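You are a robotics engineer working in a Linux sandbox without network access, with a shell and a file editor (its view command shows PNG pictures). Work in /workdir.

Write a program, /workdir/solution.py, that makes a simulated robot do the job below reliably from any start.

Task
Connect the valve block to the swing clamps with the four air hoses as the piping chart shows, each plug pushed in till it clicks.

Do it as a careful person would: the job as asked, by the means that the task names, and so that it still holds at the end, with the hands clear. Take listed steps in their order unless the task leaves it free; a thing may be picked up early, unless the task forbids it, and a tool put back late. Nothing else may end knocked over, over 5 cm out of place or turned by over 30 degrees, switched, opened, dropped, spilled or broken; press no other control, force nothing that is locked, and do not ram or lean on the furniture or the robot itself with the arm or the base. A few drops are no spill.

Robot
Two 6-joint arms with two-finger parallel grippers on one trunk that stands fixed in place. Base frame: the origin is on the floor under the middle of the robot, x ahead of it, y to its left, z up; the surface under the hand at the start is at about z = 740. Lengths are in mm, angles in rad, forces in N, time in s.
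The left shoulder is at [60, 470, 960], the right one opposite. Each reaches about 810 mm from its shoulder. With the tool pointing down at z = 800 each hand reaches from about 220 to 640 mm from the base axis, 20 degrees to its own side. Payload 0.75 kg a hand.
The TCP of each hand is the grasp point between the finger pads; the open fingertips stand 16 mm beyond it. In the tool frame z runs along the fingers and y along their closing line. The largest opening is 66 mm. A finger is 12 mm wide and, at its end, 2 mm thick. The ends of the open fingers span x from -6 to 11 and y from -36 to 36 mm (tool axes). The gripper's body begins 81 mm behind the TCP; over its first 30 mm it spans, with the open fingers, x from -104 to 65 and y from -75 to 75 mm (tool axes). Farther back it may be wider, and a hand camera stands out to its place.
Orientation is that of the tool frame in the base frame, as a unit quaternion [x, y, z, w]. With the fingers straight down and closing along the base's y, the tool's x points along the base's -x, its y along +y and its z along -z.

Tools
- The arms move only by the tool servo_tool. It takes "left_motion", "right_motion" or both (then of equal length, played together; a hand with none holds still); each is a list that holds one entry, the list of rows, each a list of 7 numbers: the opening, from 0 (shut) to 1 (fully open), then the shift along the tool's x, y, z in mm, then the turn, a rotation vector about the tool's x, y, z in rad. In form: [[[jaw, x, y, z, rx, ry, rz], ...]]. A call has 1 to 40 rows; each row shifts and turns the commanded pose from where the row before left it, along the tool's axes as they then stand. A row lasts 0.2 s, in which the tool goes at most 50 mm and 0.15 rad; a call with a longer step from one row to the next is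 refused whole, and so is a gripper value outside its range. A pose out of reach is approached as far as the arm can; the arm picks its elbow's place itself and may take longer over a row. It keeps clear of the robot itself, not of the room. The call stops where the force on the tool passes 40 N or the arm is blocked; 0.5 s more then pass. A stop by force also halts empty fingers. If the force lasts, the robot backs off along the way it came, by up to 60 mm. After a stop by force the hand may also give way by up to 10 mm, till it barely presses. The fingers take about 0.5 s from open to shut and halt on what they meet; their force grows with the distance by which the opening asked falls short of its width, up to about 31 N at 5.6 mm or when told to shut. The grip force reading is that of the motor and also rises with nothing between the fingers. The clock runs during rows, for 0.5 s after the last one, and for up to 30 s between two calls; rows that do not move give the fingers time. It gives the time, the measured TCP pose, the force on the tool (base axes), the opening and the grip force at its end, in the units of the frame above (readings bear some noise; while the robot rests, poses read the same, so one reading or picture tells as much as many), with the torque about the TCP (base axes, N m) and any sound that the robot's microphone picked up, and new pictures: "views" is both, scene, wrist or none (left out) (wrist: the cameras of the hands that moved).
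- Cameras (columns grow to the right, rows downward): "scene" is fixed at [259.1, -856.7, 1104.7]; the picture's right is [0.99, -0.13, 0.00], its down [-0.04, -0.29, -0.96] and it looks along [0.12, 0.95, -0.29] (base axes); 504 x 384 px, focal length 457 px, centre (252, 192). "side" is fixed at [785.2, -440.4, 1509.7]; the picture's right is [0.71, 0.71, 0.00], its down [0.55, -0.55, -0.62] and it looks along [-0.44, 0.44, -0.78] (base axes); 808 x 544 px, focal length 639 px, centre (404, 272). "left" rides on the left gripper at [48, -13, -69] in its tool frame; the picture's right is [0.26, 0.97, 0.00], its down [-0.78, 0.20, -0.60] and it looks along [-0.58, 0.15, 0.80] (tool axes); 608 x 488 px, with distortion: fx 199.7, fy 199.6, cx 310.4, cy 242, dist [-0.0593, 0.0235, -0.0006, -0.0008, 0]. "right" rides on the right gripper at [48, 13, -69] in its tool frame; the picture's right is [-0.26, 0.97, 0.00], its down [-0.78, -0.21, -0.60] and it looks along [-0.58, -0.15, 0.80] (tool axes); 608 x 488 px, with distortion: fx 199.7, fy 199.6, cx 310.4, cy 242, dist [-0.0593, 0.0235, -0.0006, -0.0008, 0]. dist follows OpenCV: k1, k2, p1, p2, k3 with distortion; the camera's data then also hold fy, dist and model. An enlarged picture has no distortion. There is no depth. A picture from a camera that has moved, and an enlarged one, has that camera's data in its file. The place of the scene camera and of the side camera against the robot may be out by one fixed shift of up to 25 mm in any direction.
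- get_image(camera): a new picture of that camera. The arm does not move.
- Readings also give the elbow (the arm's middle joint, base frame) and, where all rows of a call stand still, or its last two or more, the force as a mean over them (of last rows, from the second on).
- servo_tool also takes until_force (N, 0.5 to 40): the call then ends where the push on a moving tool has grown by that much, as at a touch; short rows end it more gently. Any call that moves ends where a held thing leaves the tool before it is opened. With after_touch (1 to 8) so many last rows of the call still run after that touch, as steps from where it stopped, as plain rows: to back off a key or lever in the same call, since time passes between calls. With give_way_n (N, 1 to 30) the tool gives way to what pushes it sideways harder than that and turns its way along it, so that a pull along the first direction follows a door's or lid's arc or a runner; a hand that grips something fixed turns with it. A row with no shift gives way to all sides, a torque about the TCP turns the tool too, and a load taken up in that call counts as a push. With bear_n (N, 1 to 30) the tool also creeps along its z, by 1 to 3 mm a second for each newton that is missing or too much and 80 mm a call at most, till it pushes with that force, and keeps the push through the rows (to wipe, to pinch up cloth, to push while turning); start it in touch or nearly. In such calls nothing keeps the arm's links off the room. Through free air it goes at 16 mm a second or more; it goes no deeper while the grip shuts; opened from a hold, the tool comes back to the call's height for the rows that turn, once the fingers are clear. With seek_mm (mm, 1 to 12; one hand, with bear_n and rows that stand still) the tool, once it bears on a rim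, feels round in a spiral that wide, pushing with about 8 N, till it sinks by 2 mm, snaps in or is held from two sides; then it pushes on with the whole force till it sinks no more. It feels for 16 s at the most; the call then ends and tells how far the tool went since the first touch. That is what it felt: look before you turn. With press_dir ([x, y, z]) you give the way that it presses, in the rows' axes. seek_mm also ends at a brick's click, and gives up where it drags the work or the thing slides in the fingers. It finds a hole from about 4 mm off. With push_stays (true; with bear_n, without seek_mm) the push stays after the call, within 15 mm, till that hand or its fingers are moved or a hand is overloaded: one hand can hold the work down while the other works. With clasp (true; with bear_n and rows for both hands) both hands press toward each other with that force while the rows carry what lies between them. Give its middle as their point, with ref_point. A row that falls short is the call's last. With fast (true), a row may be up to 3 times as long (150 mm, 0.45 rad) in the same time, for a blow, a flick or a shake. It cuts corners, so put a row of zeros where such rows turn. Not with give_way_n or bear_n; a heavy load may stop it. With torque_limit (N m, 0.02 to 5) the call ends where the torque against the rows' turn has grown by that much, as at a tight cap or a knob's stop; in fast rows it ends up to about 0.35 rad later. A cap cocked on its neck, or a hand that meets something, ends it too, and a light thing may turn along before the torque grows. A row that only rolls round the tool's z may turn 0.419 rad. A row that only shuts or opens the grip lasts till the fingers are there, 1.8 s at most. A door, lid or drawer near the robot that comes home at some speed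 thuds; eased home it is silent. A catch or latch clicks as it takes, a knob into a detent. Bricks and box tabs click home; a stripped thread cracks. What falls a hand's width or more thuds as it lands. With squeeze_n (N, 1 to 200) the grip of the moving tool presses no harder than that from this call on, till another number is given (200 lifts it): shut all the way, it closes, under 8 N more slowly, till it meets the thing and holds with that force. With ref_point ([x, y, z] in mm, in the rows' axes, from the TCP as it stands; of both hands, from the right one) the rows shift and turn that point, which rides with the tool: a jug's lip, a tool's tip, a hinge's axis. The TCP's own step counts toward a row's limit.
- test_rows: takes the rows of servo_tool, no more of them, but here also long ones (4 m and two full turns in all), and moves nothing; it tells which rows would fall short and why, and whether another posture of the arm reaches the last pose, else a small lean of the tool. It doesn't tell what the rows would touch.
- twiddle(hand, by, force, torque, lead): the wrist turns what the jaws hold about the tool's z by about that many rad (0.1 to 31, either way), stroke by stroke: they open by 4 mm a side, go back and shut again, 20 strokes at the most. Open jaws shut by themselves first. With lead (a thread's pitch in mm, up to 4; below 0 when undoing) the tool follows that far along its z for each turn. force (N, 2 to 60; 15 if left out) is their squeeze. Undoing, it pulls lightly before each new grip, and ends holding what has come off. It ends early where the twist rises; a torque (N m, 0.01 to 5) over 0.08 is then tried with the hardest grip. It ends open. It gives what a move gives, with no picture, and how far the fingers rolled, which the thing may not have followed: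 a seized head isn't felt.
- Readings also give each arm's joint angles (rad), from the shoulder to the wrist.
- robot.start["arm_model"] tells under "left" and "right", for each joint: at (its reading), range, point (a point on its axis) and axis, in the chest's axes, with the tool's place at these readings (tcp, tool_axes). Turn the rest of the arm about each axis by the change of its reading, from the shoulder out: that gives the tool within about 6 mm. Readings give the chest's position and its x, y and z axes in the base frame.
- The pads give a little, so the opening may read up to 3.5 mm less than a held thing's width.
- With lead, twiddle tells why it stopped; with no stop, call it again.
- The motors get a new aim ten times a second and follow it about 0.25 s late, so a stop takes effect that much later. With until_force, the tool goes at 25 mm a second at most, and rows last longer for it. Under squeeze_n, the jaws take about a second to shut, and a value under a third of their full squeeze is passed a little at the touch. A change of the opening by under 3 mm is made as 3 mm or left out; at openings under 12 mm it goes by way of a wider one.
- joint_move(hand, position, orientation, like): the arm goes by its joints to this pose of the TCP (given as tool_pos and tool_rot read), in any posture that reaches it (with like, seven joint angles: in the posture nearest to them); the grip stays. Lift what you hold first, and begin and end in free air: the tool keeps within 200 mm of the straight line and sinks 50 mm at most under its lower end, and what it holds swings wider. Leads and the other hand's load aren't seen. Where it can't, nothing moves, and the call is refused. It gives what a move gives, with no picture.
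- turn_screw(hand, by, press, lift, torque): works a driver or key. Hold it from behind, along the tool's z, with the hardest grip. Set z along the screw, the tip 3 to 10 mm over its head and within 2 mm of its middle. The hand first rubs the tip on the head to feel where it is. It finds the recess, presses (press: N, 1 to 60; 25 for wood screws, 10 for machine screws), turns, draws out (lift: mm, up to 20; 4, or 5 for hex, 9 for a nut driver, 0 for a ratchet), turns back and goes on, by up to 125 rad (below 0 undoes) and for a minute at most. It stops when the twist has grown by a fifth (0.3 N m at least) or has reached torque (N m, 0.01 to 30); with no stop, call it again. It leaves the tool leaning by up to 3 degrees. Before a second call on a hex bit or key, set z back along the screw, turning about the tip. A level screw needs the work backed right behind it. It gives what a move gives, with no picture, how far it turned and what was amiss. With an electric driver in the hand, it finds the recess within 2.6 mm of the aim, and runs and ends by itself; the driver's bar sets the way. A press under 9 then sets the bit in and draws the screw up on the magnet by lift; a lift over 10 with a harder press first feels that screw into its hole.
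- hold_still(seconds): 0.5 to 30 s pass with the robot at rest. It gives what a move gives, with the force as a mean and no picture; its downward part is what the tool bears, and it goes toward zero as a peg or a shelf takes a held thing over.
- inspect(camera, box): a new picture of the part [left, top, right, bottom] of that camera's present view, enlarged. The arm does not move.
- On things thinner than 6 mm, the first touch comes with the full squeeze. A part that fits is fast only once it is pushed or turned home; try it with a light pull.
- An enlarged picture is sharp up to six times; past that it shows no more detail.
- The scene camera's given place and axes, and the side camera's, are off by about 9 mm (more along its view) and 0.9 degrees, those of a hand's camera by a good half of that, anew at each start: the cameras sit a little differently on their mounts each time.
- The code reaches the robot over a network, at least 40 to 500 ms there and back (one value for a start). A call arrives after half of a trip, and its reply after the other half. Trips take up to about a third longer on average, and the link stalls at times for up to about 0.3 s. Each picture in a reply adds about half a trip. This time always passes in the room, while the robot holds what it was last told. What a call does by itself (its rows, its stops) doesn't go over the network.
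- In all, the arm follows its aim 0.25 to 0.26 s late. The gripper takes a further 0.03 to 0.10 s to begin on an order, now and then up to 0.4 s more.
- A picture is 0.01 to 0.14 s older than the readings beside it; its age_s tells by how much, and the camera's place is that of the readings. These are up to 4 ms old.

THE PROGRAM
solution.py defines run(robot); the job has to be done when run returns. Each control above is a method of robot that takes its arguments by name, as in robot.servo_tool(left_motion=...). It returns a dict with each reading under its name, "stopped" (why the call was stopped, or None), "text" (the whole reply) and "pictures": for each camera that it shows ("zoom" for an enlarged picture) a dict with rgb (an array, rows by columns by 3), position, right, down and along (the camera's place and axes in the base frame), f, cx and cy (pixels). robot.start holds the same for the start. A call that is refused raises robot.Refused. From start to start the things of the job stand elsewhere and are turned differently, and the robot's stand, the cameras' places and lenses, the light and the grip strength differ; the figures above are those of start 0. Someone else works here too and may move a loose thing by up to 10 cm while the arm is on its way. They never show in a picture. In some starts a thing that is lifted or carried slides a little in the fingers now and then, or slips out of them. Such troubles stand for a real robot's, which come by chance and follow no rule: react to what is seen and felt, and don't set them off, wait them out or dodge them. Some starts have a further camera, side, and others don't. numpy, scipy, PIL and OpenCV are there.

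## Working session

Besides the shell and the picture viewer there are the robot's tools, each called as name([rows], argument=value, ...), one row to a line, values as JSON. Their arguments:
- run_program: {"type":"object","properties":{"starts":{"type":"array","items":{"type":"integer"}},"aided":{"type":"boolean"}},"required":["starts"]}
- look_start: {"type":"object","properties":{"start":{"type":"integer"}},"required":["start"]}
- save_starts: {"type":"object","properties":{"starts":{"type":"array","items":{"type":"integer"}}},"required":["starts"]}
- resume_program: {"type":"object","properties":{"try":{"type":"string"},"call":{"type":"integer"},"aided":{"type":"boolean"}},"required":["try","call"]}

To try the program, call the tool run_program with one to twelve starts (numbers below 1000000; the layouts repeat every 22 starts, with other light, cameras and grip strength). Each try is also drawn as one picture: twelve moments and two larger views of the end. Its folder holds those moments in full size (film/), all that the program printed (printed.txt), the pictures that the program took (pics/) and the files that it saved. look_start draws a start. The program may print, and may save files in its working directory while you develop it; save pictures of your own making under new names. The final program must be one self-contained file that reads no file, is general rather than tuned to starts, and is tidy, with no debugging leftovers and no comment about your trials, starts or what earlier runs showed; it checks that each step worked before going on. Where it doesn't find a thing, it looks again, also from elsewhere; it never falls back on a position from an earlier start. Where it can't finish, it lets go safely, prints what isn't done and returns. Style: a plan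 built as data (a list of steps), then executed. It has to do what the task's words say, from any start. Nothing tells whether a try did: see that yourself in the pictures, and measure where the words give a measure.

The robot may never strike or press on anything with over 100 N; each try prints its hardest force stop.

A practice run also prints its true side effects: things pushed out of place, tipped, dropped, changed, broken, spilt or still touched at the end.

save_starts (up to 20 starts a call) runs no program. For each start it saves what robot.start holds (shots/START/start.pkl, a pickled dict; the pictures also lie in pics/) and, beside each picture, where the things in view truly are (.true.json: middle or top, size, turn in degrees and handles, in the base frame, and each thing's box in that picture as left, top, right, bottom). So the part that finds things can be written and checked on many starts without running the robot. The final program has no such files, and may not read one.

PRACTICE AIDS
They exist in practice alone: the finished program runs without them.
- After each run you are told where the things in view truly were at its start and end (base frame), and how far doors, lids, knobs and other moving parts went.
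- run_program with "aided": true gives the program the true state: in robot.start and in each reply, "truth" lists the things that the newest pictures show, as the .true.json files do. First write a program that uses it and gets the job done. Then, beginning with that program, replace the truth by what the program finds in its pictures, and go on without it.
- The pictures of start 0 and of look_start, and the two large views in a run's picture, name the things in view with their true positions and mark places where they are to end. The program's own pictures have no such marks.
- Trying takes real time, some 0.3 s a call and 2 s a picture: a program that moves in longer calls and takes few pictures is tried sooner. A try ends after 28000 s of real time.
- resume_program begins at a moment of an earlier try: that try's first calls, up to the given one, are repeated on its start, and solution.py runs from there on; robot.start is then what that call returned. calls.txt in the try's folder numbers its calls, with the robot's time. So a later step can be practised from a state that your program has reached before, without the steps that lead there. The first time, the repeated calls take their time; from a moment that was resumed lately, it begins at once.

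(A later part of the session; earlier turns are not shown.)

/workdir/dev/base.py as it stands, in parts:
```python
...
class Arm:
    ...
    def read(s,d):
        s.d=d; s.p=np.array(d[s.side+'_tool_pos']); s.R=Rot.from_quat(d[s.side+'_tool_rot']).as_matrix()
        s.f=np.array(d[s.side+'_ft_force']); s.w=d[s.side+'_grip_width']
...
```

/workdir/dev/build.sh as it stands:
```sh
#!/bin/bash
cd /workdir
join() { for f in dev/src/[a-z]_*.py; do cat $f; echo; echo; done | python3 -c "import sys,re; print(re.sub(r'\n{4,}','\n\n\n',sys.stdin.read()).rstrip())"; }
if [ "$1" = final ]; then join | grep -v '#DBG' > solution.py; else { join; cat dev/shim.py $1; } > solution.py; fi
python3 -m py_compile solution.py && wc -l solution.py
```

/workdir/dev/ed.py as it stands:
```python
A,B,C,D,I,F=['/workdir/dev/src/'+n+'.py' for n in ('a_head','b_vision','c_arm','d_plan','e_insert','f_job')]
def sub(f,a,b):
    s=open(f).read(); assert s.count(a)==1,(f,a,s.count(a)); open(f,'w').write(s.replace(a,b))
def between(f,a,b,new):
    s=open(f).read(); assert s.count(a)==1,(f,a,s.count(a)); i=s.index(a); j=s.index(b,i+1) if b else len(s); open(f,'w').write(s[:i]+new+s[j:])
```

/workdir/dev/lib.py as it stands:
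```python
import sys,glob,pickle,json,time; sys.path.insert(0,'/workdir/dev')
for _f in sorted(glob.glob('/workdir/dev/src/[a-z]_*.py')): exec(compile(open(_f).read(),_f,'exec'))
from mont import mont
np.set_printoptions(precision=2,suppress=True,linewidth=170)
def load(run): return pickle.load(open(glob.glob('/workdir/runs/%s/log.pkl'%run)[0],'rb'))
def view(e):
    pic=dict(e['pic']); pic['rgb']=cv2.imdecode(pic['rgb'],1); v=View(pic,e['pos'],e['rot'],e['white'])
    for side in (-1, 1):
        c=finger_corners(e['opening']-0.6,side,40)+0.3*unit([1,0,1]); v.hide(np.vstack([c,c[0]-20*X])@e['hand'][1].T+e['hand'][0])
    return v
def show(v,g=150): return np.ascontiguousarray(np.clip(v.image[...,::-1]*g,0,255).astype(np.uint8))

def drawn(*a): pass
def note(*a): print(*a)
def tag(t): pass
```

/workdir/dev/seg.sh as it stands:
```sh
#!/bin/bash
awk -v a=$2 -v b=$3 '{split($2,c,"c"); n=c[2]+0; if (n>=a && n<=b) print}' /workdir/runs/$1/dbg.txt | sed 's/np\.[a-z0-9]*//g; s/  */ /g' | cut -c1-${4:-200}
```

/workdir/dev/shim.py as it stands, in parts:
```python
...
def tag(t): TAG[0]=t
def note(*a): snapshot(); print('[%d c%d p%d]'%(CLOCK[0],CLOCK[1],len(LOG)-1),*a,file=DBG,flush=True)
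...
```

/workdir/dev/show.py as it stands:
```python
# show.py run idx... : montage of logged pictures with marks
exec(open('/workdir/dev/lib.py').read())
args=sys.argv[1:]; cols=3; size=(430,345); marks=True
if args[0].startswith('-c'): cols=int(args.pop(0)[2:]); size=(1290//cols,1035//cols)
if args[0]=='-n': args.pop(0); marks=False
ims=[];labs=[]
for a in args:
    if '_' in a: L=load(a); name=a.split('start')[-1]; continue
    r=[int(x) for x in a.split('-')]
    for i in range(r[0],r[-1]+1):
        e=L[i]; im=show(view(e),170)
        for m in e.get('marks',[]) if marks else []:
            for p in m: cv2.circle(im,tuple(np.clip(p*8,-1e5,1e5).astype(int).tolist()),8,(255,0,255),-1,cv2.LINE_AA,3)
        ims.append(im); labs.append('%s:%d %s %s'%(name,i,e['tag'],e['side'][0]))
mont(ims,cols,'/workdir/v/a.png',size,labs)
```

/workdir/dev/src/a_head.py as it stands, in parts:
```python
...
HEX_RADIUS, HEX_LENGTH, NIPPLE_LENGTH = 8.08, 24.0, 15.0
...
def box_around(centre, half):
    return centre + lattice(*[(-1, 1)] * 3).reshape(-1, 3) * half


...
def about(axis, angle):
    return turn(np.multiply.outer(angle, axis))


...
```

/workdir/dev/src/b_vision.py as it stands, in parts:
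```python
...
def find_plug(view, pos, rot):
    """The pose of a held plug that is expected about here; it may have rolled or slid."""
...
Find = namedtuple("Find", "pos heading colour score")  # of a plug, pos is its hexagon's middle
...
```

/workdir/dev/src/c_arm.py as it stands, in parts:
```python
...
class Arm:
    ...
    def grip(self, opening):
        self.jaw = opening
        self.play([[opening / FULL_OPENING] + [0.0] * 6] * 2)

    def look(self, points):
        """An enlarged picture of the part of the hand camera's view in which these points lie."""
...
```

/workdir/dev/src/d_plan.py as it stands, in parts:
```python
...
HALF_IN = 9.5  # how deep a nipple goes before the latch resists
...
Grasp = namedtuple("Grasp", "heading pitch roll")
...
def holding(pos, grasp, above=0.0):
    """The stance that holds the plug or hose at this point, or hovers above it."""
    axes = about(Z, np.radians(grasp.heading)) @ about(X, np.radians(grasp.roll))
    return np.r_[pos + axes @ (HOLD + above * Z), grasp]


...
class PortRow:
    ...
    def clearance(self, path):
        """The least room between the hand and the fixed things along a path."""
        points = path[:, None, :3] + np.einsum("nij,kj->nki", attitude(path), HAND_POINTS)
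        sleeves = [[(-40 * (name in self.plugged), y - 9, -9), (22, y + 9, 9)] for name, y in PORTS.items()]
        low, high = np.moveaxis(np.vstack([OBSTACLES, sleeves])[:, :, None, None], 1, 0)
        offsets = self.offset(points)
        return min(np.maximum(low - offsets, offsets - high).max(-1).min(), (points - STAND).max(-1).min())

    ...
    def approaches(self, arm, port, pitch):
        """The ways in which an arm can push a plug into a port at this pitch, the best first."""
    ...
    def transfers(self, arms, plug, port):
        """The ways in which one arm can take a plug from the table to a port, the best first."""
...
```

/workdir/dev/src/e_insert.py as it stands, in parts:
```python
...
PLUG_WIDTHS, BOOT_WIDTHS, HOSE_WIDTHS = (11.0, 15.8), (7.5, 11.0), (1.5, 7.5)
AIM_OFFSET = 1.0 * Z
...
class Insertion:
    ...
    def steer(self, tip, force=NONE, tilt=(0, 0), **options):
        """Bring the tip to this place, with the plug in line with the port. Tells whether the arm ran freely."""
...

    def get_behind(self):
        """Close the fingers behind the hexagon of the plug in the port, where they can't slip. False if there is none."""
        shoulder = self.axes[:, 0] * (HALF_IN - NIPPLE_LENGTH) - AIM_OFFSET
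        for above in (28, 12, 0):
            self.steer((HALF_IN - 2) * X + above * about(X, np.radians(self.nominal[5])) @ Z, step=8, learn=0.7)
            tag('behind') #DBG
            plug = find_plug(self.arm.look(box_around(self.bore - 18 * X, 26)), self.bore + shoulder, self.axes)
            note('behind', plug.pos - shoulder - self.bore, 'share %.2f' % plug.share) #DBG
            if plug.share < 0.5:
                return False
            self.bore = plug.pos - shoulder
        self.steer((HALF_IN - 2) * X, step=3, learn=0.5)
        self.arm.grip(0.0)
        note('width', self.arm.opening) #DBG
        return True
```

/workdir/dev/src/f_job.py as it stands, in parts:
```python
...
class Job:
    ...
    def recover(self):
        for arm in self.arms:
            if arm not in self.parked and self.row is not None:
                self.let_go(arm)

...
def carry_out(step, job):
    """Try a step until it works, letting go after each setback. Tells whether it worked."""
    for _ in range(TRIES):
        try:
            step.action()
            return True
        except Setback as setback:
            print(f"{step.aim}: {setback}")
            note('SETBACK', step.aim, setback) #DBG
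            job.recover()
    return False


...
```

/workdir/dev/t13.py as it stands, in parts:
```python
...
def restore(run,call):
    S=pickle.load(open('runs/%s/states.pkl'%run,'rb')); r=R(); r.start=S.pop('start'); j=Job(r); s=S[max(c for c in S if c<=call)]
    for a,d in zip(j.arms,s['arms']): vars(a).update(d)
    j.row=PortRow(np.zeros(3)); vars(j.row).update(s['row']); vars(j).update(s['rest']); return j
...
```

```bash
cd /workdir; cat > /tmp/e.py <<'EOF'
exec(open('/workdir/dev/ed.py').read())
between(I,'''    def get_behind''',None,'''    def get_behind(self):
        """Close the fingers behind the hexagon of the plug in the port, where they can't slip. Tells whether they did."""
        shoulder, sightings = self.axes[:, 0] * (HALF_IN - NIPPLE_LENGTH) - AIM_OFFSET, []
        for above in (28, 12, 0):
            self.steer((HALF_IN - 2) * X + above * about(X, np.radians(self.nominal[5])) @ Z, step=8, learn=0.7)
            tag('behind') #DBG
            plug = find_plug(self.arm.look(box_around(self.bore - 18 * X, 26)), self.bore + shoulder, self.axes)
            note('behind', plug.pos - shoulder - self.bore, 'share %.2f' % plug.share) #DBG
            if plug.share < 0.5:
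                return False
            sightings.append(plug.pos - shoulder)
            self.bore = np.median(sightings, 0)
        self.steer((HALF_IN - 2) * X, step=3, learn=0.5)
        self.arm.grip(0.0)
        note('width', self.arm.opening) #DBG
        return BOOT_WIDTHS[0] < self.arm.opening < PLUG_WIDTHS[1]
''')
sub(F,'''            job.recover()
''','''            job.recover()
''')
EOF
python3 /tmp/e.py; dev/build.sh
```

```text
1449 solution.py
```

run_program(starts=[23,24,25,26,27,42])

```text
start 23: the program ran to its end; ended at 664 s after 565 calls; force stops 0; side effects: none; picture: runs/046_start23/film.png
truly, at the start (base frame, mm): red air hose middle [330.0, -16.0, 744.0]; red hose plug middle [331.0, 229.0, 747.0], turned 1.0 degrees; red hose plug middle [332.0, -261.0, 747.0], turned -89.0 degrees; blue air hose middle [346.0, -188.0, 744.0]; blue hose plug middle [405.0, 49.0, 747.0], turned -103.0 degrees; blue hose plug middle [289.0, -427.0, 747.0], turned -4.0 degrees; yellow air hose middle [357.0, -91.0, 746.0]; yellow hose plug middle [363.0, 148.0, 747.0], turned -105.0 degrees; yellow hose plug middle [400.0, -329.0, 747.0], turned 74.0 degrees; green air hose middle [403.0, 2.0, 743.0]; green hose plug middle [392.0, 248.0, 747.0], turned 131.0 degrees; green hose plug middle [434.0, -241.0, 747.0], turned 146.0 degrees; piping chart middle [710.0, 53.0, 873.0], turned -102.0 degrees
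truly, at the end (base frame, mm): red air hose middle [325.0, -9.0, 767.0]; red hose plug middle [435.0, 135.0, 785.0], turned -89.0 degrees; red hose plug middle [435.0, -140.0, 785.0], turned 75.0 degrees; blue air hose middle [322.0, -32.0, 763.0]; blue hose plug middle [435.0, 95.0, 785.0], turned 89.0 degrees; blue hose plug middle [435.0, -100.0, 785.0], turned 170.0 degrees; yellow air hose middle [330.0, -96.0, 768.0]; yellow hose plug middle [435.0, 55.0, 785.0], turned -109.0 degrees; yellow hose plug middle [435.0, -250.0, 785.0], turned 40.0 degrees; green air hose middle [321.0, -80.0, 762.0]; green hose plug middle [435.0, 15.0, 785.0], turned -84.0 degrees; green hose plug middle [435.0, -210.0, 785.0], turned -92.0 degrees; ramp shoe middle [380.0, -660.0, 759.0], turned 90.0 degrees; flat shoe middle [480.0, -660.0, 759.0], turned -86.0 degrees; flat shoe middle [380.0, -750.0, 759.0], turned -96.0 degrees; ramp shoe middle [480.0, -750.0, 759.0], turned -80.0 degrees
connect a valve port: the left arm was stopped on its way
connect a clamp port: the right arm was stopped on its way
connect a clamp port: the right arm was stopped on its way
connect a clamp port: the fingers did not close on the hose alone
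All four hoses are connected.

start 24: the program ran to its end; ended at 643 s after 532 calls; force stops 1, the hardest at 40 N; side effects: none; picture: runs/046_start24/film.png
truly, at the start (base frame, mm): red air hose middle [387.0, -65.0, 744.0]; red hose plug middle [402.0, 180.0, 747.0], turned 78.0 degrees; red hose plug middle [367.0, -310.0, 747.0], turned -95.0 degrees; blue air hose middle [307.0, -239.0, 743.0]; blue hose plug middle [266.0, 2.0, 747.0], turned 34.0 degrees; blue hose plug middle [351.0, -481.0, 747.0], turned 59.0 degrees; yellow air hose middle [470.0, -25.0, 743.0]; yellow hose plug middle [468.0, 221.0, 747.0], turned 49.0 degrees; yellow hose plug middle [476.0, -270.0, 747.0], turned 135.0 degrees; green air hose middle [374.0, -224.0, 743.0]; green hose plug middle [314.0, 13.0, 747.0], turned -165.0 degrees; green hose plug middle [436.0, -460.0, 747.0], turned -152.0 degrees
truly, at the end (base frame, mm): red air hose middle [376.0, -110.0, 762.0]; red hose plug middle [485.0, 35.0, 785.0], turned -62.0 degrees; red hose plug middle [485.0, -240.0, 785.0], turned -77.0 degrees; blue air hose middle [363.0, -108.0, 763.0]; blue hose plug middle [485.0, -5.0, 785.0], turned -88.0 degrees; blue hose plug middle [485.0, -200.0, 785.0], turned -86.0 degrees; yellow air hose middle [382.0, -192.0, 762.0]; yellow hose plug middle [485.0, -45.0, 785.0], turned -89.0 degrees; yellow hose plug middle [485.0, -350.0, 785.0], turned -89.0 degrees; green air hose middle [369.0, -184.0, 763.0]; green hose plug middle [485.0, -85.0, 785.0], turned 92.0 degrees; green hose plug middle [485.0, -310.0, 785.0], turned 89.0 degrees; ramp shoe middle [430.0, -760.0, 759.0], turned 90.0 degrees
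connect a valve port: the green plug stays out of reach
All four hoses are connected.

start 25: the program ran to its end; ended at 746 s after 527 calls; force stops 1, the hardest at 40 N; side effects: none; picture: runs/046_start25/film.png
truly, at the start (base frame, mm): red air hose middle [314.0, -65.0, 743.0]; red hose plug middle [326.0, 179.0, 747.0], turned 11.0 degrees; red hose plug middle [302.0, -310.0, 747.0], turned 14.0 degrees; blue air hose middle [345.0, -177.0, 744.0]; blue hose plug middle [286.0, 58.0, 747.0], turned -66.0 degrees; blue hose plug middle [365.0, -422.0, 747.0], turned 24.0 degrees; yellow air hose middle [429.0, -176.0, 745.0]; yellow hose plug middle [392.0, 65.0, 747.0], turned 39.0 degrees; yellow hose plug middle [491.0, -413.0, 747.0], turned -74.0 degrees; green air hose middle [480.0, -205.0, 743.0]; green hose plug middle [473.0, 36.0, 747.0], turned -169.0 degrees; green hose plug middle [436.0, -445.0, 747.0], turned 152.0 degrees
truly, at the end (base frame, mm): red air hose middle [375.0, -113.0, 767.0]; red hose plug middle [485.0, 35.0, 785.0], turned -133.0 degrees; red hose plug middle [485.0, -240.0, 785.0], turned -93.0 degrees; blue air hose middle [364.0, -116.0, 762.0]; blue hose plug middle [485.0, -5.0, 785.0], turned -88.0 degrees; blue hose plug middle [485.0, -200.0, 785.0], turned -86.0 degrees; yellow air hose middle [388.0, -196.0, 764.0]; yellow hose plug middle [485.0, -45.0, 785.0], turned -88.0 degrees; yellow hose plug middle [485.0, -350.0, 784.0], turned 95.0 degrees; green air hose middle [375.0, -167.0, 768.0]; green hose plug middle [485.0, -85.0, 785.0], turned -90.0 degrees; green hose plug middle [485.0, -310.0, 785.0], turned -90.0 degrees
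All four hoses are connected.

start 26: the program ran to its end; ended at 609 s after 454 calls; force stops 0; side effects: none; picture: runs/046_start26/film.png
truly, at the start (base frame, mm): red air hose middle [337.0, -1.0, 743.0]; red hose plug middle [324.0, 244.0, 747.0], turned 72.0 degrees; red hose plug middle [361.0, -243.0, 747.0], turned -80.0 degrees; blue air hose middle [281.0, -59.0, 743.0]; blue hose plug middle [275.0, 186.0, 747.0], turned 26.0 degrees; blue hose plug middle [291.0, -305.0, 747.0], turned 50.0 degrees; yellow air hose middle [472.0, 1.0, 743.0]; yellow hose plug middle [500.0, 245.0, 747.0], turned 42.0 degrees; yellow hose plug middle [449.0, -243.0, 747.0], turned 128.0 degrees; green air hose middle [358.0, -212.0, 743.0]; green hose plug middle [309.0, 21.0, 747.0], turned 91.0 degrees; green hose plug middle [431.0, -442.0, 747.0], turned 176.0 degrees; piping chart middle [722.0, -172.0, 873.0], turned -101.0 degrees
truly, at the end (base frame, mm): red air hose middle [376.0, -59.0, 762.0]; red hose plug middle [485.0, 85.0, 785.0], turned 143.0 degrees; red hose plug middle [485.0, -190.0, 785.0], turned 92.0 degrees; blue air hose middle [363.0, -58.0, 763.0]; blue hose plug middle [485.0, 45.0, 785.0], turned -65.0 degrees; blue hose plug middle [485.0, -150.0, 785.0], turned 78.0 degrees; yellow air hose middle [382.0, -146.0, 762.0]; yellow hose plug middle [485.0, 5.0, 785.0], turned 90.0 degrees; yellow hose plug middle [485.0, -300.0, 785.0], turned 80.0 degrees; green air hose middle [368.0, -135.0, 765.0]; green hose plug middle [485.0, -35.0, 785.0], turned -91.0 degrees; green hose plug middle [485.0, -260.0, 785.0], turned -89.0 degrees; ramp shoe middle [430.0, -710.0, 759.0], turned 90.0 degrees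; flat shoe middle [530.0, -710.0, 759.0], turned -86.0 degrees
connect a clamp port: the plug has slipped out of the fingers
All four hoses are connected.

start 27: the program ran to its end; ended at 603 s after 433 calls; force stops 0; side effects: none; picture: runs/046_start27/film.png
truly, at the start (base frame, mm): red air hose middle [418.0, 6.0, 745.0]; red hose plug middle [354.0, 236.0, 747.0], turned -61.0 degrees; red hose plug middle [441.0, -236.0, 747.0], turned 41.0 degrees; blue air hose middle [321.0, -63.0, 743.0]; blue hose plug middle [327.0, 182.0, 747.0], turned 23.0 degrees; blue hose plug middle [320.0, -309.0, 747.0], turned 48.0 degrees; yellow air hose middle [538.0, 12.0, 743.0]; yellow hose plug middle [576.0, 255.0, 747.0], turned 65.0 degrees; yellow hose plug middle [511.0, -232.0, 747.0], turned 96.0 degrees; green air hose middle [388.0, -6.0, 743.0]; green hose plug middle [412.0, 237.0, 747.0], turned 147.0 degrees; green hose plug middle [375.0, -251.0, 747.0], turned 169.0 degrees
truly, at the end (base frame, mm): red air hose middle [426.0, -63.0, 766.0]; red hose plug middle [535.0, 85.0, 785.0], turned -87.0 degrees; red hose plug middle [535.0, -190.0, 785.0], turned 116.0 degrees; blue air hose middle [418.0, -75.0, 766.0]; blue hose plug middle [535.0, 45.0, 785.0], turned -89.0 degrees; blue hose plug middle [535.0, -150.0, 785.0], turned 89.0 degrees; yellow air hose middle [431.0, -145.0, 762.0]; yellow hose plug middle [535.0, 5.0, 785.0], turned 88.0 degrees; yellow hose plug middle [535.0, -300.0, 785.0], turned -88.0 degrees; green air hose middle [420.0, -125.0, 766.0]; green hose plug middle [535.0, -35.0, 785.0], turned -91.0 degrees; green hose plug middle [535.0, -260.0, 785.0], turned -87.0 degrees
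connect a clamp port: the right arm was stopped on its way
All four hoses are connected.

start 42: the program ran to its end; ended at 675 s after 499 calls; force stops 0; side effects: none; picture: runs/046_start42/film.png
truly, at the start (base frame, mm): red air hose middle [308.0, 22.0, 743.0]; red hose plug middle [302.0, 264.0, 747.0], turned -30.0 degrees; red hose plug middle [307.0, -221.0, 747.0], turned 7.0 degrees; blue air hose middle [223.0, 16.0, 743.0]; blue hose plug middle [212.0, 261.0, 747.0], turned 27.0 degrees; blue hose plug middle [238.0, -230.0, 747.0], turned 52.0 degrees; yellow air hose middle [376.0, 11.0, 743.0]; yellow hose plug middle [343.0, 255.0, 747.0], turned 56.0 degrees; yellow hose plug middle [413.0, -231.0, 747.0], turned 145.0 degrees; green air hose middle [355.0, -79.0, 744.0]; green hose plug middle [282.0, 155.0, 747.0], turned -139.0 degrees; green hose plug middle [393.0, -318.0, 747.0], turned 36.0 degrees; piping chart middle [719.0, 57.0, 873.0], turned -78.0 degrees
truly, at the end (base frame, mm): red air hose middle [325.0, -9.0, 766.0]; red hose plug middle [435.0, 135.0, 785.0], turned -140.0 degrees; red hose plug middle [435.0, -140.0, 785.0], turned -89.0 degrees; blue air hose middle [316.0, -20.0, 766.0]; blue hose plug middle [435.0, 95.0, 785.0], turned -81.0 degrees; blue hose plug middle [435.0, -100.0, 785.0], turned -90.0 degrees; yellow air hose middle [332.0, -96.0, 761.0]; yellow hose plug middle [435.0, 55.0, 785.0], turned 90.0 degrees; yellow hose plug middle [435.0, -250.0, 785.0], turned 88.0 degrees; green air hose middle [318.0, -89.0, 762.0]; green hose plug middle [435.0, 15.0, 785.0], turned -52.0 degrees; green hose plug middle [435.0, -210.0, 785.0], turned 82.0 degrees; ramp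 shoe middle [380.0, -660.0, 759.0], turned 90.0 degrees; flat shoe middle [480.0, -660.0, 759.0], turned -86.0 degrees; flat shoe middle [380.0, -750.0, 759.0], turned -96.0 degrees; ramp shoe middle [480.0, -750.0, 759.0], turned -80.0 degrees
connect a clamp port: the plug has slipped out of the fingers
All four hoses are connected.
```

```bash
cd /workdir; python3 dev/sum.py 046
```

```text
## 046_start23
   2 blue c63 p16 l 6.1 h76 p20 r-10 w12.4/5.4 !stopped in row 8 (left hand): the held thing left the too -> c81 p20 port the left arm was stopped on its way
   2 blue c88 p21 l 5.6 h88 p20 r-10 w14.1/2.8 in4.8 F20,0,4,0,0 pull0.1 ok
   4 green c131 p31 l 1.4 h92 p25 r0 w14.2/0.7 in7.5 F20,0,0,0,3 pull0.1 ok
   3 yellow c175 p41 l 0.1 h76 p30 r0 w14.2/2.4 in5.4 F20,0,0,0,3 pull-0.1 ok
   1 red c221 p51 l 0.1 h88 p30 r0 w14.2/1.2 in8. F20,0,-1,0,0 pull0.0 ok
   C green c264 p61 *r 7.6 h-48 p40 r0 w3.8/5.7 r 0.0 h-64 p30 r0 w12.8/-0.2 in5.3 F20,0,-1,0,0 pull0.2 ok
   A blue c328 p76 r 0.0 h-88 p30 r0 w14.4/1.4 in5.4 F20,0,-1,0,0 pull0.1 ok
   B red c370 p86 r 0.1 h-68 p30 r0 w14.4/1.3 in7.2 F20,0,-1,0,0 pull0.1 ok
   D yellow c414 p96 r 0.8 h-60 p30 r0 w14.2/1.7 !stopped in row 5 (right hand): the held thing left the to -> c429 p100 port the right arm was stopped on its way
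   D yellow c436 p101 r 0.8 h-40 p30 r0 w14.2/1.9 !stopped in row 7 (right hand): the held thing left the to -> c451 p105 port the right arm was stopped on its way
   D yellow c458 p106 *r 4.4 h-216 p20 r0 w9.9/5.5 -> c472 p109 port the fingers did not close on the hose alone
   plugged {'A': [0.0], 'B': [0.5], 'C': [0.25], 'D': [inf]}
   plugged {'A': [0.0, 1.0], 'B': [0.5, 1.0], 'C': [0.25, 1.0], 'D': [inf, inf]}
   plugged {'A': [0.0, 1.0, 0.25], 'B': [0.5, 1.0, 0.75], 'C': [0.25, 1.0, 0.5], 'D': [inf, inf, inf]}
    -> c484 p112 D
   plugged {'1': [0.0], '2': [-0.5], '3': [0.25], '4': [0.25]}
   D yellow c495 p114 r 0.8 h-36 p30 r0 w14.2/1.2 in4.9 | started D c531 p122 PRESS r 0.2 h0 p25.0 r0.0 w9.6 F22,0,-1,0,0 pull0.2 ok
   plugged {'A': [0.0], 'B': [0.5], 'C': [-0.25], 'D': [0.0]}
   plugged {'1': [0.25], '2': [-0.25], '3': [0.0], '4': [0.5]}
## 046_start24
   3 yellow c57 p14 l 3.0 h92 p30 r0 w14.4/3.1 in7.2 F20,0,-1,0,0 pull0.2 ok
   4 green c101 p24 *l 13.1 h104 p0 r0 w14.4/-0.1 *l 11.8 h104 p20 r0 w14.4/1.3 *l 5.0 h100 p20 r0 w14.4/1.6 -> c170 p42 port the green plug stays out of reach
   4 green c175 p43 r 0.5 h44 p30 r0 w14.4/1.5 in4.8 F20,0,-1,0,0 pull-0.1 ok
   2 blue c220 p53 *r 8.1 h-258 p40 r0 !stopped in row 4 (right hand): the force on the tool pass w3.5/8.8 l 1.3 h96 p30 r0 w14.4/1.5 in7.9 F18,0,-1,0,0 pull0.1 ok
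   1 red c286 p68 l 0.4 h88 p30 r0 w14.4/1.6 in7.4 F20,0,-1,0,0 pull0.1 ok
   A blue c330 p78 r 0.0 h-64 p30 r0 w14.4/2.2 in7.8 F20,0,-1,0,0 pull0.1 ok
   B red c372 p88 r 0.4 h-76 p30 r0 w14.4/2.3 in5.1 F20,0,-1,0,0 pull0.1 ok
   clear C for D c414 p98 *r 2.5 h-48 p20 r0 w14.4/0.6 | D yellow c437 p104 r 3.2 h-36 p35 r0 w14.4/2.7 in4.9 F20,0,4,0,0 pull0.2 ok
   C green c482 p114 r 0.5 h-48 p30 r0 w14.4/1.5 in5.5 F20,0,-1,0,0 pull0.2 ok
   plugged {'A': [0.5], 'B': [0.75], 'C': [0.75], 'D': [0.25]}
   plugged {'1': [1.0], '2': [0.0], '3': [0.0], '4': [0.75]}
## 046_start25
   4 green c66 p17 *l 13.2 h288 p40 r0 w14.3/3.1 l 5.8 h84 p30 r0 w14.3/1.1 in4.7 !stopped in row 4 (left hand): the force on the tool passe | started 4 c127 p31 PRESS r 0.0 h-1 p30.0 r0.0 w9.6 F22,0,-1,0,0 pull-0.1 ok
   3 yellow c158 p36 *l 3.7 h272 p20 r0 w14.3/0.6 l 3.2 h56 p30 r0 w14.3/1.7 in7.8 F20,0,-1,0,0 pull0.1 ok
   2 blue c224 p52 l 4.4 h100 p20 r0 w14.3/0.5 in8.1 F20,0,-1,0,0 pull0.2 ok
   1 red c266 p62 l 0.5 h88 p30 r0 w14.3/1.5 in5.4 F20,0,-1,0,0 pull0.2 ok
   A blue c316 p74 r 0.0 h-80 p30 r0 w14.3/0.8 in4.7 F20,0,0,0,3 pull0.2 ok
   B red c360 p84 r 0.8 h-80 p30 r0 w14.3/1.1 in5.5 F20,0,-1,0,0 pull0.2 ok
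   clear D for C c402 p94 *r 5.7 h-24 p20 r0 w3.7/5.4 | D yellow c433 p102 r 1.0 h-52 p30 r0 w14.3/-0.1 in7.5 F20,0,-1,0,0 pull0.2 ok
   C green c475 p112 r 0.3 h-72 p30 r0 w14.3/3.9 in7.1 F20,0,-1,0,0 pull0.1 ok
   plugged {'A': [-0.25], 'B': [0.25], 'C': [0.25], 'D': [-0.75]}
   plugged {'1': [0.0], '2': [-0.5], '3': [-0.5], '4': [0.25]}
## 046_start26
   3 yellow c60 p15 l 2.6 h84 p30 r-10 w14.1/3.6 in8.3 F20,0,-1,0,0 pull0.1 ok
   4 green c102 p25 *l 7.7 h264 p20 r0 w14.4/0.4 l 3.7 h56 p35 r0 w14.4/1.9 in4.9 F20,0,-1,0,0 pull0.0 ok
   2 blue c167 p41 l 0.2 h92 p30 r0 w14.4/1.3 in8.2 F20,0,-1,0,0 pull0.2 ok
   1 red c209 p51 l 0.1 h92 p30 r0 w14.4/1.4 in7.9 F20,0,4,0,0 pull0.1 ok
   A blue c253 p61 r 0.0 h-76 p30 r0 w14.4/2.4 in5. F20,0,-1,0,0 pull0.1 ok
   B red c297 p71 r 0.1 h-80 p30 r0 w14.4/5.3 in5.2 !stopped in row 3 (right hand): the held thing left the to F20,0,4,0,0 -> c332 p79 port the plug has slipped out of the fingers
   started B c335 p79 PRESS r 0.1 h-0 p30.0 r0.0 w9.6 F22,0,-1,0,0 pull0.2 ok
   D yellow c362 p84 r 0.2 h-16 p30 r0 w14.4/1.7 in5.6 F20,0,-1,0,0 pull0.3 ok
   C green c404 p94 r 0.2 h-48 p30 r0 w14.4/1.2 in5.2 F20,0,-1,0,0 pull0.1 ok
   plugged {'A': [0.25], 'B': [0.25], 'C': [0.5], 'D': [0.0]}
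   plugged {'1': [0.25], '2': [-0.25], '3': [0.25], '4': [0.5]}
## 046_start27
   3 yellow c63 p16 l 4.2 h76 p25 r-10 w14.1/2.7 in7. F20,0,-1,0,0 pull0.3 ok
   4 green c105 p26 l 7.2 h84 p30 r0 w14.4/1.2 in7.4 F20,0,4,0,0 pull0.2 ok
   2 blue c148 p36 l 0.3 h88 p30 r0 w14.4/1.2 in7.8 F20,0,-1,0,0 pull0.1 ok
   1 red c190 p46 l 0.1 h92 p30 r0 w14.4/2.2 in7.7 F20,0,-1,0,0 pull0.1 ok
   A blue c233 p56 r 0.0 h-84 p30 r0 w14.4/2.5 in7.7 F20,0,-1,0,0 pull0.2 ok
   B red c275 p66 r 0.1 h-52 p30 r0 w14.4/1.6 in6.1 F20,0,-1,0,0 pull-0.0 ok
   D yellow c317 p76 r 0.2 h-12 p30 r0 w14.4/1.2 !stopped in row 8 (right hand): the held thing left the to -> c332 p80 port the right arm was stopped on its way
   D yellow c339 p81 r 0.2 h-28 p30 r0 w14.4/1.6 in5.1 F20,0,0,0,3 pull0.2 ok
   C green c383 p91 r 0.2 h-68 p30 r0 w14.4/1.9 in5.2 F20,0,-1,0,0 pull0.2 ok
   plugged {'A': [0.0], 'B': [0.25], 'C': [0.25], 'D': [-0.25]}
   plugged {'1': [0.0], '2': [-0.5], '3': [-0.25], '4': [0.0]}
## 046_start42
   4 green c63 p16 l 0.7 h108 p30 r0 w14.3/1.2 in8.6 F20,0,-1,0,0 pull0.1 ok
   3 yellow c105 p26 l 0.1 h100 p30 r0 w14.3/2.4 in5.1 F20,0,0,0,3 pull0.2 ok
   2 blue c151 p36 *l 10.3 h137 p40 r0 w3.5/4. l 0.1 h148 p30 r0 w14.3/0.8 in0.5 in4.9 F20,0,0,0,3 pull0.2 ok
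   1 red c231 p53 l 0.1 h92 p30 r0 w14.3/1.1 in5.3 F20,0,0,0,3 pull0.2 ok
   A blue c276 p63 *r 9.7 h-137 p40 r0 w3.3/5. r 0.0 h-168 p30 r0 w12.8/0.4 in5.3 F20,0,-1,0,0 pull0.1 ok
   B red c340 p78 r 0.1 h-68 p30 r0 w14.3/6.4 in5.1 !stopped in row 3 (right hand): the held thing left the to F20,0,4,0,0 -> c375 p86 port the plug has slipped out of the fingers
   started B c378 p86 PRESS r 0.1 h0 p30.0 r0.0 w9.7 F22,0,-1,0,0 pull0.1 ok
   D yellow c405 p91 r 1.6 h-40 p35 r0 w14.3/2.2 in4.9 F20,0,-1,0,0 pull0.1 ok
   C green c447 p101 r 0.4 h-44 p30 r0 w14.3/2. in7.3 F20,0,0,0,3 pull0.2 ok
   plugged {'A': [0.25], 'B': [0.75], 'C': [0.5], 'D': [-0.25]}
   plugged {'1': [0.0], '2': [-0.5], '3': [-0.25], '4': [0.5]}
```

```bash
cd /workdir; grep "stage\|over\|holds\|dragged\|transfer" runs/046_start24/dbg.txt | sed 's/np\.[a-z0-9]*//g; s/  */ /g' | cut -c1-330 | sed -n 3,24p; python3 dev/show.py -c4 -n 046_start24 24 29 30 35 36 41 42 43 53-57 046_start23 20 100 105
```

```text
[115 c101 p24] over [('1', array([396.4, 177.1]), 84, 0.97), ('4', array([308.4, 9.1]), 104, 0.94), ('2', array([260.4, -0.9]), 100, 0.92)]
[115 c101 p24] holds [(array([308.4, 9.1]), 0.94), (array([317.4, -21.9]), 0.79), (array([319.4, -29.9]), 0.74), (array([321.4, -40.9]), 0.71), (array([322.4, -49.9]), 0.7), (array([323.4, -57.9]), 0.57), (array([ 321.4, -101.9]), 0.47), (array([ 322.4, -109.9]), 0.72), (array([ 324.4, -117.9]), 0.66), (array([ 327.4, -125.9]), 
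[115 c103 p24] stage left 13.1 Grasp(heading=104, pitch=0, roll=0) Find(pos=array([308.4, 9.1, 747. ]), heading=104, colour='green', score=0.9400061) [301.5 126.3 745.5 104. 0. 0. ]
[134 c117 p29] dragged 14.4
[143 c124 p30] over [('4', array([296.4, 130.9]), 104, 0.9)]
[143 c124 p30] holds [(array([296.4, 130.9]), 0.9), (array([306.4, 97.9]), 0.79), (array([308.4, 89.9]), 0.75), (array([310.4, 80.9]), 0.7), (array([311.4, 72.9]), 0.69), (array([312.4, 64.9]), 0.69), (array([313.4, 49.9]), 0.71), (array([313.4, 40.9]), 0.65), (array([312.4, 26.9]), 0.65), (array([312.4, 17.9]), 0.7), (array([31
[143 c126 p30] stage left 11.8 Grasp(heading=104, pitch=20, roll=0) Find(pos=array([296.4, 130.9, 747. ]), heading=104, colour='green', score=0.89641106) [301.7 168. 745.5 104. 20. 0. ]
[162 c140 p35] dragged 14.4
[171 c147 p36] over [('4', array([298.4, 169.6]), 100, 0.93)]
[171 c147 p36] holds [(array([298.4, 169.6]), 0.93), (array([306.4, 137.6]), 0.71), (array([308.4, 128.6]), 0.68), (array([310.4, 118.6]), 0.71), (array([311.4, 110.6]), 0.72), (array([312.4, 100.6]), 0.69), (array([312.4, 91.6]), 0.66), (array([312.4, 82.6]), 0.63), (array([311.4, 68.6]), 0.62), (array([311.4, 56.6]), 0.62), (a
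[171 c149 p36] stage left 5.0 Grasp(heading=100, pitch=20, roll=0) Find(pos=array([298.4, 169.6, 747. ]), heading=100, colour='green', score=0.9296185) [338. 87.9 745.5 30. 20. 0. ]
[191 c163 p41] dragged 14.4
[198 c170 p42] over [('4', array([340.4, 110.7]), 44, 0.94)]
[202 c175 p43] over [('1', array([396.4, 179. ]), 88, 0.94), ('4', array([340.4, 111. ]), 44, 0.94), ('2', array([242.4, -5. ]), 112, 0.88)]
[205 c179 p43] transfer right 0.5 Grasp(heading=44, pitch=30, roll=0) Find(pos=array([340.4, 111. , 747. ]), heading=44, colour='green', score=0.936428) [476.9 -85.7 780.4 -0.2 30. 0. ]
[260 c220 p53] over [('1', array([396.4, 178.7]), 88, 0.98), ('2', array([242.4, -5.3]), 108, 0.83)]
[260 c220 p53] holds [(array([242.4, -5.3]), 0.83), (array([249.4, -34.3]), 0.99), (array([251.4, -42.3]), 1.0), (array([254.4, -50.3]), 1.0), (array([258.4, -59.3]), 0.99), (array([263.4, -68.3]), 0.97), (array([268.4, -75.3]), 0.62), (array([281.4, -94.3]), 0.56), (array([ 283.4, -102.3]), 0.95), (array([ 284.4, -110.3]), 0.76
[264 c224 p53] stage right 8.1 Grasp(heading=-258, pitch=40, roll=0) Find(pos=array([249.4, -34.3, 743. ]), heading=102, colour='blue', score=0.99085325) [ 308.5 122.5 741.5 -258. 40. 0. ]
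[286 c237 p57] dragged 3.5
[299 c245 p58] over [('2', array([302.4, 157.4]), 96, 0.88)]
[299 c247 p58] transfer left 1.3 Grasp(heading=96, pitch=30, roll=0) Find(pos=array([302.4, 157.4, 747. ]), heading=96, colour='blue', score=0.88104635) [477.3 -6.5 780.4 -0.2 30. -10. ]
[354 c286 p68] over [('1', array([396.4, 178.4]), 88, 0.94)]
```

View /workdir/v/a.png

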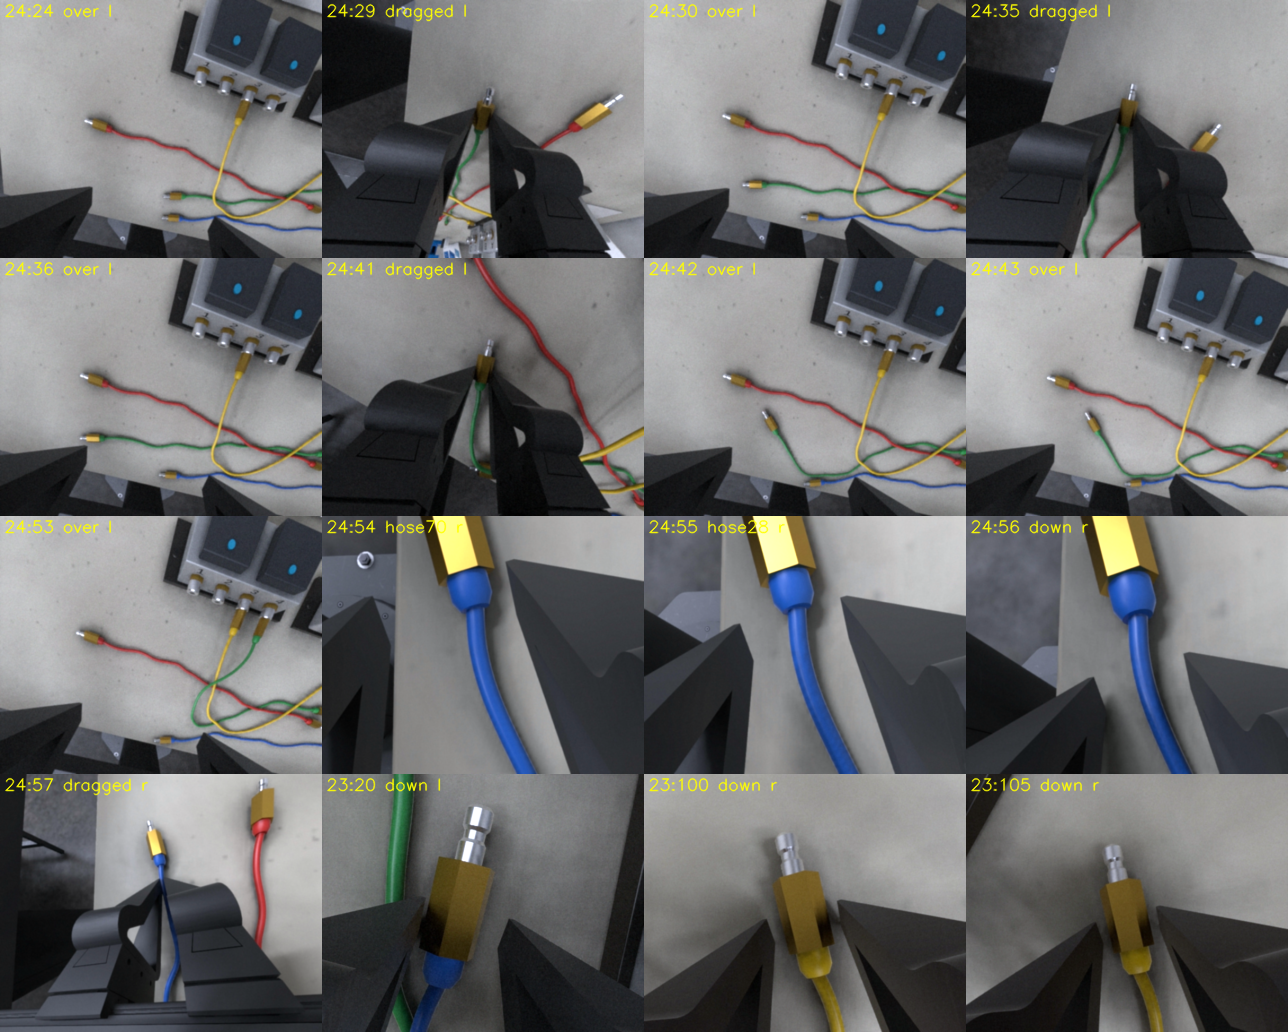

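```bash
cd /workdir; dev/seg.sh 046_start24 224 238 260; sed -n 231,234p runs/046_start24/replies.txt | sed 's/left_[^|]*|//g' | cut -c1-700; cat > /tmp/t.py <<'EOF'
exec(open('/workdir/dev/t13.py').read().split("if __name__")[0])
j=restore('046_start24',120)
for pos,h in (((308.4,9.1),104),((296.4,130.9),104),((298.4,169.6),100),((340,111),44)):
    plug=Find(np.array([*pos,747]),h,'green',1)
    print([(round(t.cost,1),t.arm.side,tuple(t.grasp),t.route[-1][5]) for t in j.row.transfers(j.arms,plug,'4')[:3]])
print([(a.side,[round(o[0],1) for o in j.row.approaches(a,'4',p)[:1]]) for a in j.arms for p in (20,25,30,35,40)])
print(j.row.clearance(holding(np.array([249.4,-34.3,743]),Grasp(-258,40,0))[None]))
EOF
python3 /tmp/t.py
```

```text
[264 c224 p53] stage right 8.1 Grasp(heading=-258, pitch=40, roll=0) Find(pos=array([249.4, -34.3, 743. ]), heading=102, colour='blue', score=0.99085325) [ 308.5 122.5 741.5 -258. 40. 0. ]
[273 c228 p54] hose 70.0 [249.4 -34.3 743. ] [(array([252.4, -45.3]), 0.97), (array([249.4, -33.3]), 0.94), (array([248.4, -25.3]), 0.83)]
[275 c230 p55] hose 28.0 [249.4 -33.3 743. ] [(array([252.4, -45.3]), 0.97), (array([250.4, -37.3]), 0.95), (array([248.4, -28.3]), 0.9), (array([247.4, -20.3]), 0.57)]
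[279 c232 p55] !! stopped in row 4 (right hand): the force on the tool passed its limit at 40 N (the readings are from after the stop); the commanded pose is now the measured one None
[279 c232 p55] down [ 0.1 0. 8.5 0.6 0.9 -0.2]
[282 c235 p56] width 3.5 [ 0. 0.5 8.8 0.1 0.1 -0. ]
[286 c237 p57] dragged 3.5
c231 servo_tool t: 278.0 |         right_tool_pos: [247.8, -53.8, 751.1] | right_tool_rot: [0.56, 0.758, 0.213, -0.259] | right_ft_force: [-3.1, -1.8, 9.4] | right_moment: [-0.01, 0.06, 0.04] | right_grip_width: 23.4 | right_grip_force: 0.1 | right_joint angles: [0.932, 0.621, 0.0, 2.023, 1.536, 0.511, 0.799] | right_elbow: [193.0, -291.1, 1169.0] | right joints allow a turn about the tool's z of: [0.873, -3.84] | chest position: [-0.0, 0.1, 960.0] | chest axes: [[1.0, 0.0, 0.0001], [0.0, 1.0, 0.0], [-0.0001, 0.0, 1.0]]
c232 servo_tool t: 279.4 |         right_tool_pos: [248.3, -53.3, 750.6] | right_tool_rot: [0.553, 0.761, 0.213, -0.264] | right_ft_force: [1.7, 0.0, 0.9] | right_moment: [0.01, 0.01, 0.1] | right_grip_width: 23.4 | right_grip_force: 0.6 | right_joint angles: [0.925, 0.627, 0.0, 2.016, 1.525, 0.529, 0.792] | right_elbow: [195.0, -291.1, 1168.1] | right joints allow a turn about the tool's z of: [0.873, -3.84] | chest position: [0.1, 0.1, 960.0] | chest axes: [[1.0, 0.0, 0.0], [0.0, 1.0, 0.0], [0.0, 0.0, 1.0]] | stops so far: 1, the hardest at 40 N | stopped in row 4 (right hand): the force on the tool passed its limit at 40 N (the readings are from after the stop); the commanded pose is now 
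c233 inspect 3.80 times; it has an f, cx and cy of its own
c234 servo_tool t: 280.6 |         right_tool_pos: [248.5, -53.3, 750.7] | right_tool_rot: [0.559, 0.76, 0.209, -0.257] | right_ft_force: [-0.6, -1.4, -2.6] | right_moment: [0.07, 0.03, 0.04] | right_grip_width: 23.4 | right_grip_force: 0.4 | right_joint angles: [0.93, 0.623, 0.0, 2.012, 1.494, 0.511, 0.836] | right_elbow: [193.1, -290.8, 1169.0] | right joints allow a turn about the tool's z of: [0.873, -3.84] | chest position: [0.1, 0.1, 960.0] | chest axes: [[1.0, 0.0, 0.0], [0.0, 1.0, 0.0], [0.0, 0.0, 1.0]] | stops so far: 1, the hardest at 40 N
[]
[(np.float64(9.9), 'left', (104, 30, 0), np.float64(-20.0)), (np.float64(11.4), 'left', (104, 30, -10), np.float64(-20.0)), (np.float64(12.0), 'left', (104, 35, 0), np.float64(-20.0))]
[(np.float64(9.9), 'left', (100, 30, 0), np.float64(-20.0)), (np.float64(11.4), 'left', (100, 30, 10), np.float64(-20.0)), (np.float64(11.7), 'left', (100, 35, 0), np.float64(-20.0))]
[(np.float64(0.5), 'right', (44, 30, 0), np.float64(0.0)), (np.float64(0.5), 'right', (44, 35, 0), np.float64(0.0)), (np.float64(0.6), 'right', (44, 30, 0), np.float64(10.0))]
[('left', []), ('left', [np.float64(13.1)]), ('left', [np.float64(9.8)]), ('left', [np.float64(11.4)]), ('left', [np.float64(11.3)]), ('right', [np.float64(0.0)]), ('right', [np.float64(0.0)]), ('right', [np.float64(0.1)]), ('right', [np.float64(0.1)]), ('right', [np.float64(0.1)])]
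6.428993517579897
```

```bash
cd /workdir; cat > /tmp/t.py <<'EOF'
import glob,re,json
for d in sorted(glob.glob('runs/03[289]*')+glob.glob('runs/046*')+glob.glob('runs/026*')):
    t=open(d+'/dbg.txt').read(); face=float(re.search(r'row \[ *([\d.]+)',t)[1]); seq={}
    for l in t.splitlines():
        if '] over' in l:
            for m in re.finditer(r"\('(\w)', array\(\[ *(-?[\d.]+), *(-?[\d.]+)\]\), (-?\d+), (?:np.float32\()?([\d.]+)",l):
                if float(m[5])>0.5: seq.setdefault(m[1],[]).append(round(float(m[2])-face))
    print(d[5:],round(face),{k:[x for i,x in enumerate(v) if i==0 or abs(x-v[i-1])>3] for k,v in seq.items() if min(v)<-205})
EOF
python3 /tmp/t.py
```

```text
026_start1 443 {}
026_start2 494 {'2': [-226, -204]}
026_start3 498 {'2': [-210], 'B': [-200, -210]}
026_start4 492 {'2': [-216]}
026_start5 547 {'2': [-216], 'A': [-228]}
026_start6 492 {'A': [-216, -118, -110]}
032_start10 438 {}
032_start4 493 {}
032_start6 494 {'A': [-212]}
032_start7 491 {}
032_start8 445 {}
032_start9 439 {}
038_start11 445 {}
038_start12 492 {}
038_start13 446 {}
038_start14 538 {'3': [-114, -228, -140, -2], '2': [-228, -220, -186, 0], 'A': [-218]}
038_start15 448 {'2': [-224, -154], 'A': [-216]}
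038_start16 498 {'A': [-240]}
039_start17 494 {'2': [-230], 'A': [-214]}
039_start18 494 {'A': [-246]}
039_start19 492 {'4': [-210]}
039_start20 438 {}
039_start21 496 {}
039_start22 491 {'A': [-216], 'C': [-186, -208]}
046_start23 442 {}
046_start24 490 {'2': [-230, -248, -188]}
046_start25 495 {'2': [-208], 'B': [-200, -212]}
046_start26 491 {}
046_start27 547 {'2': [-218], 'A': [-230]}
046_start42 440 {'2': [-234, -210], 'A': [-232, -196]}
```

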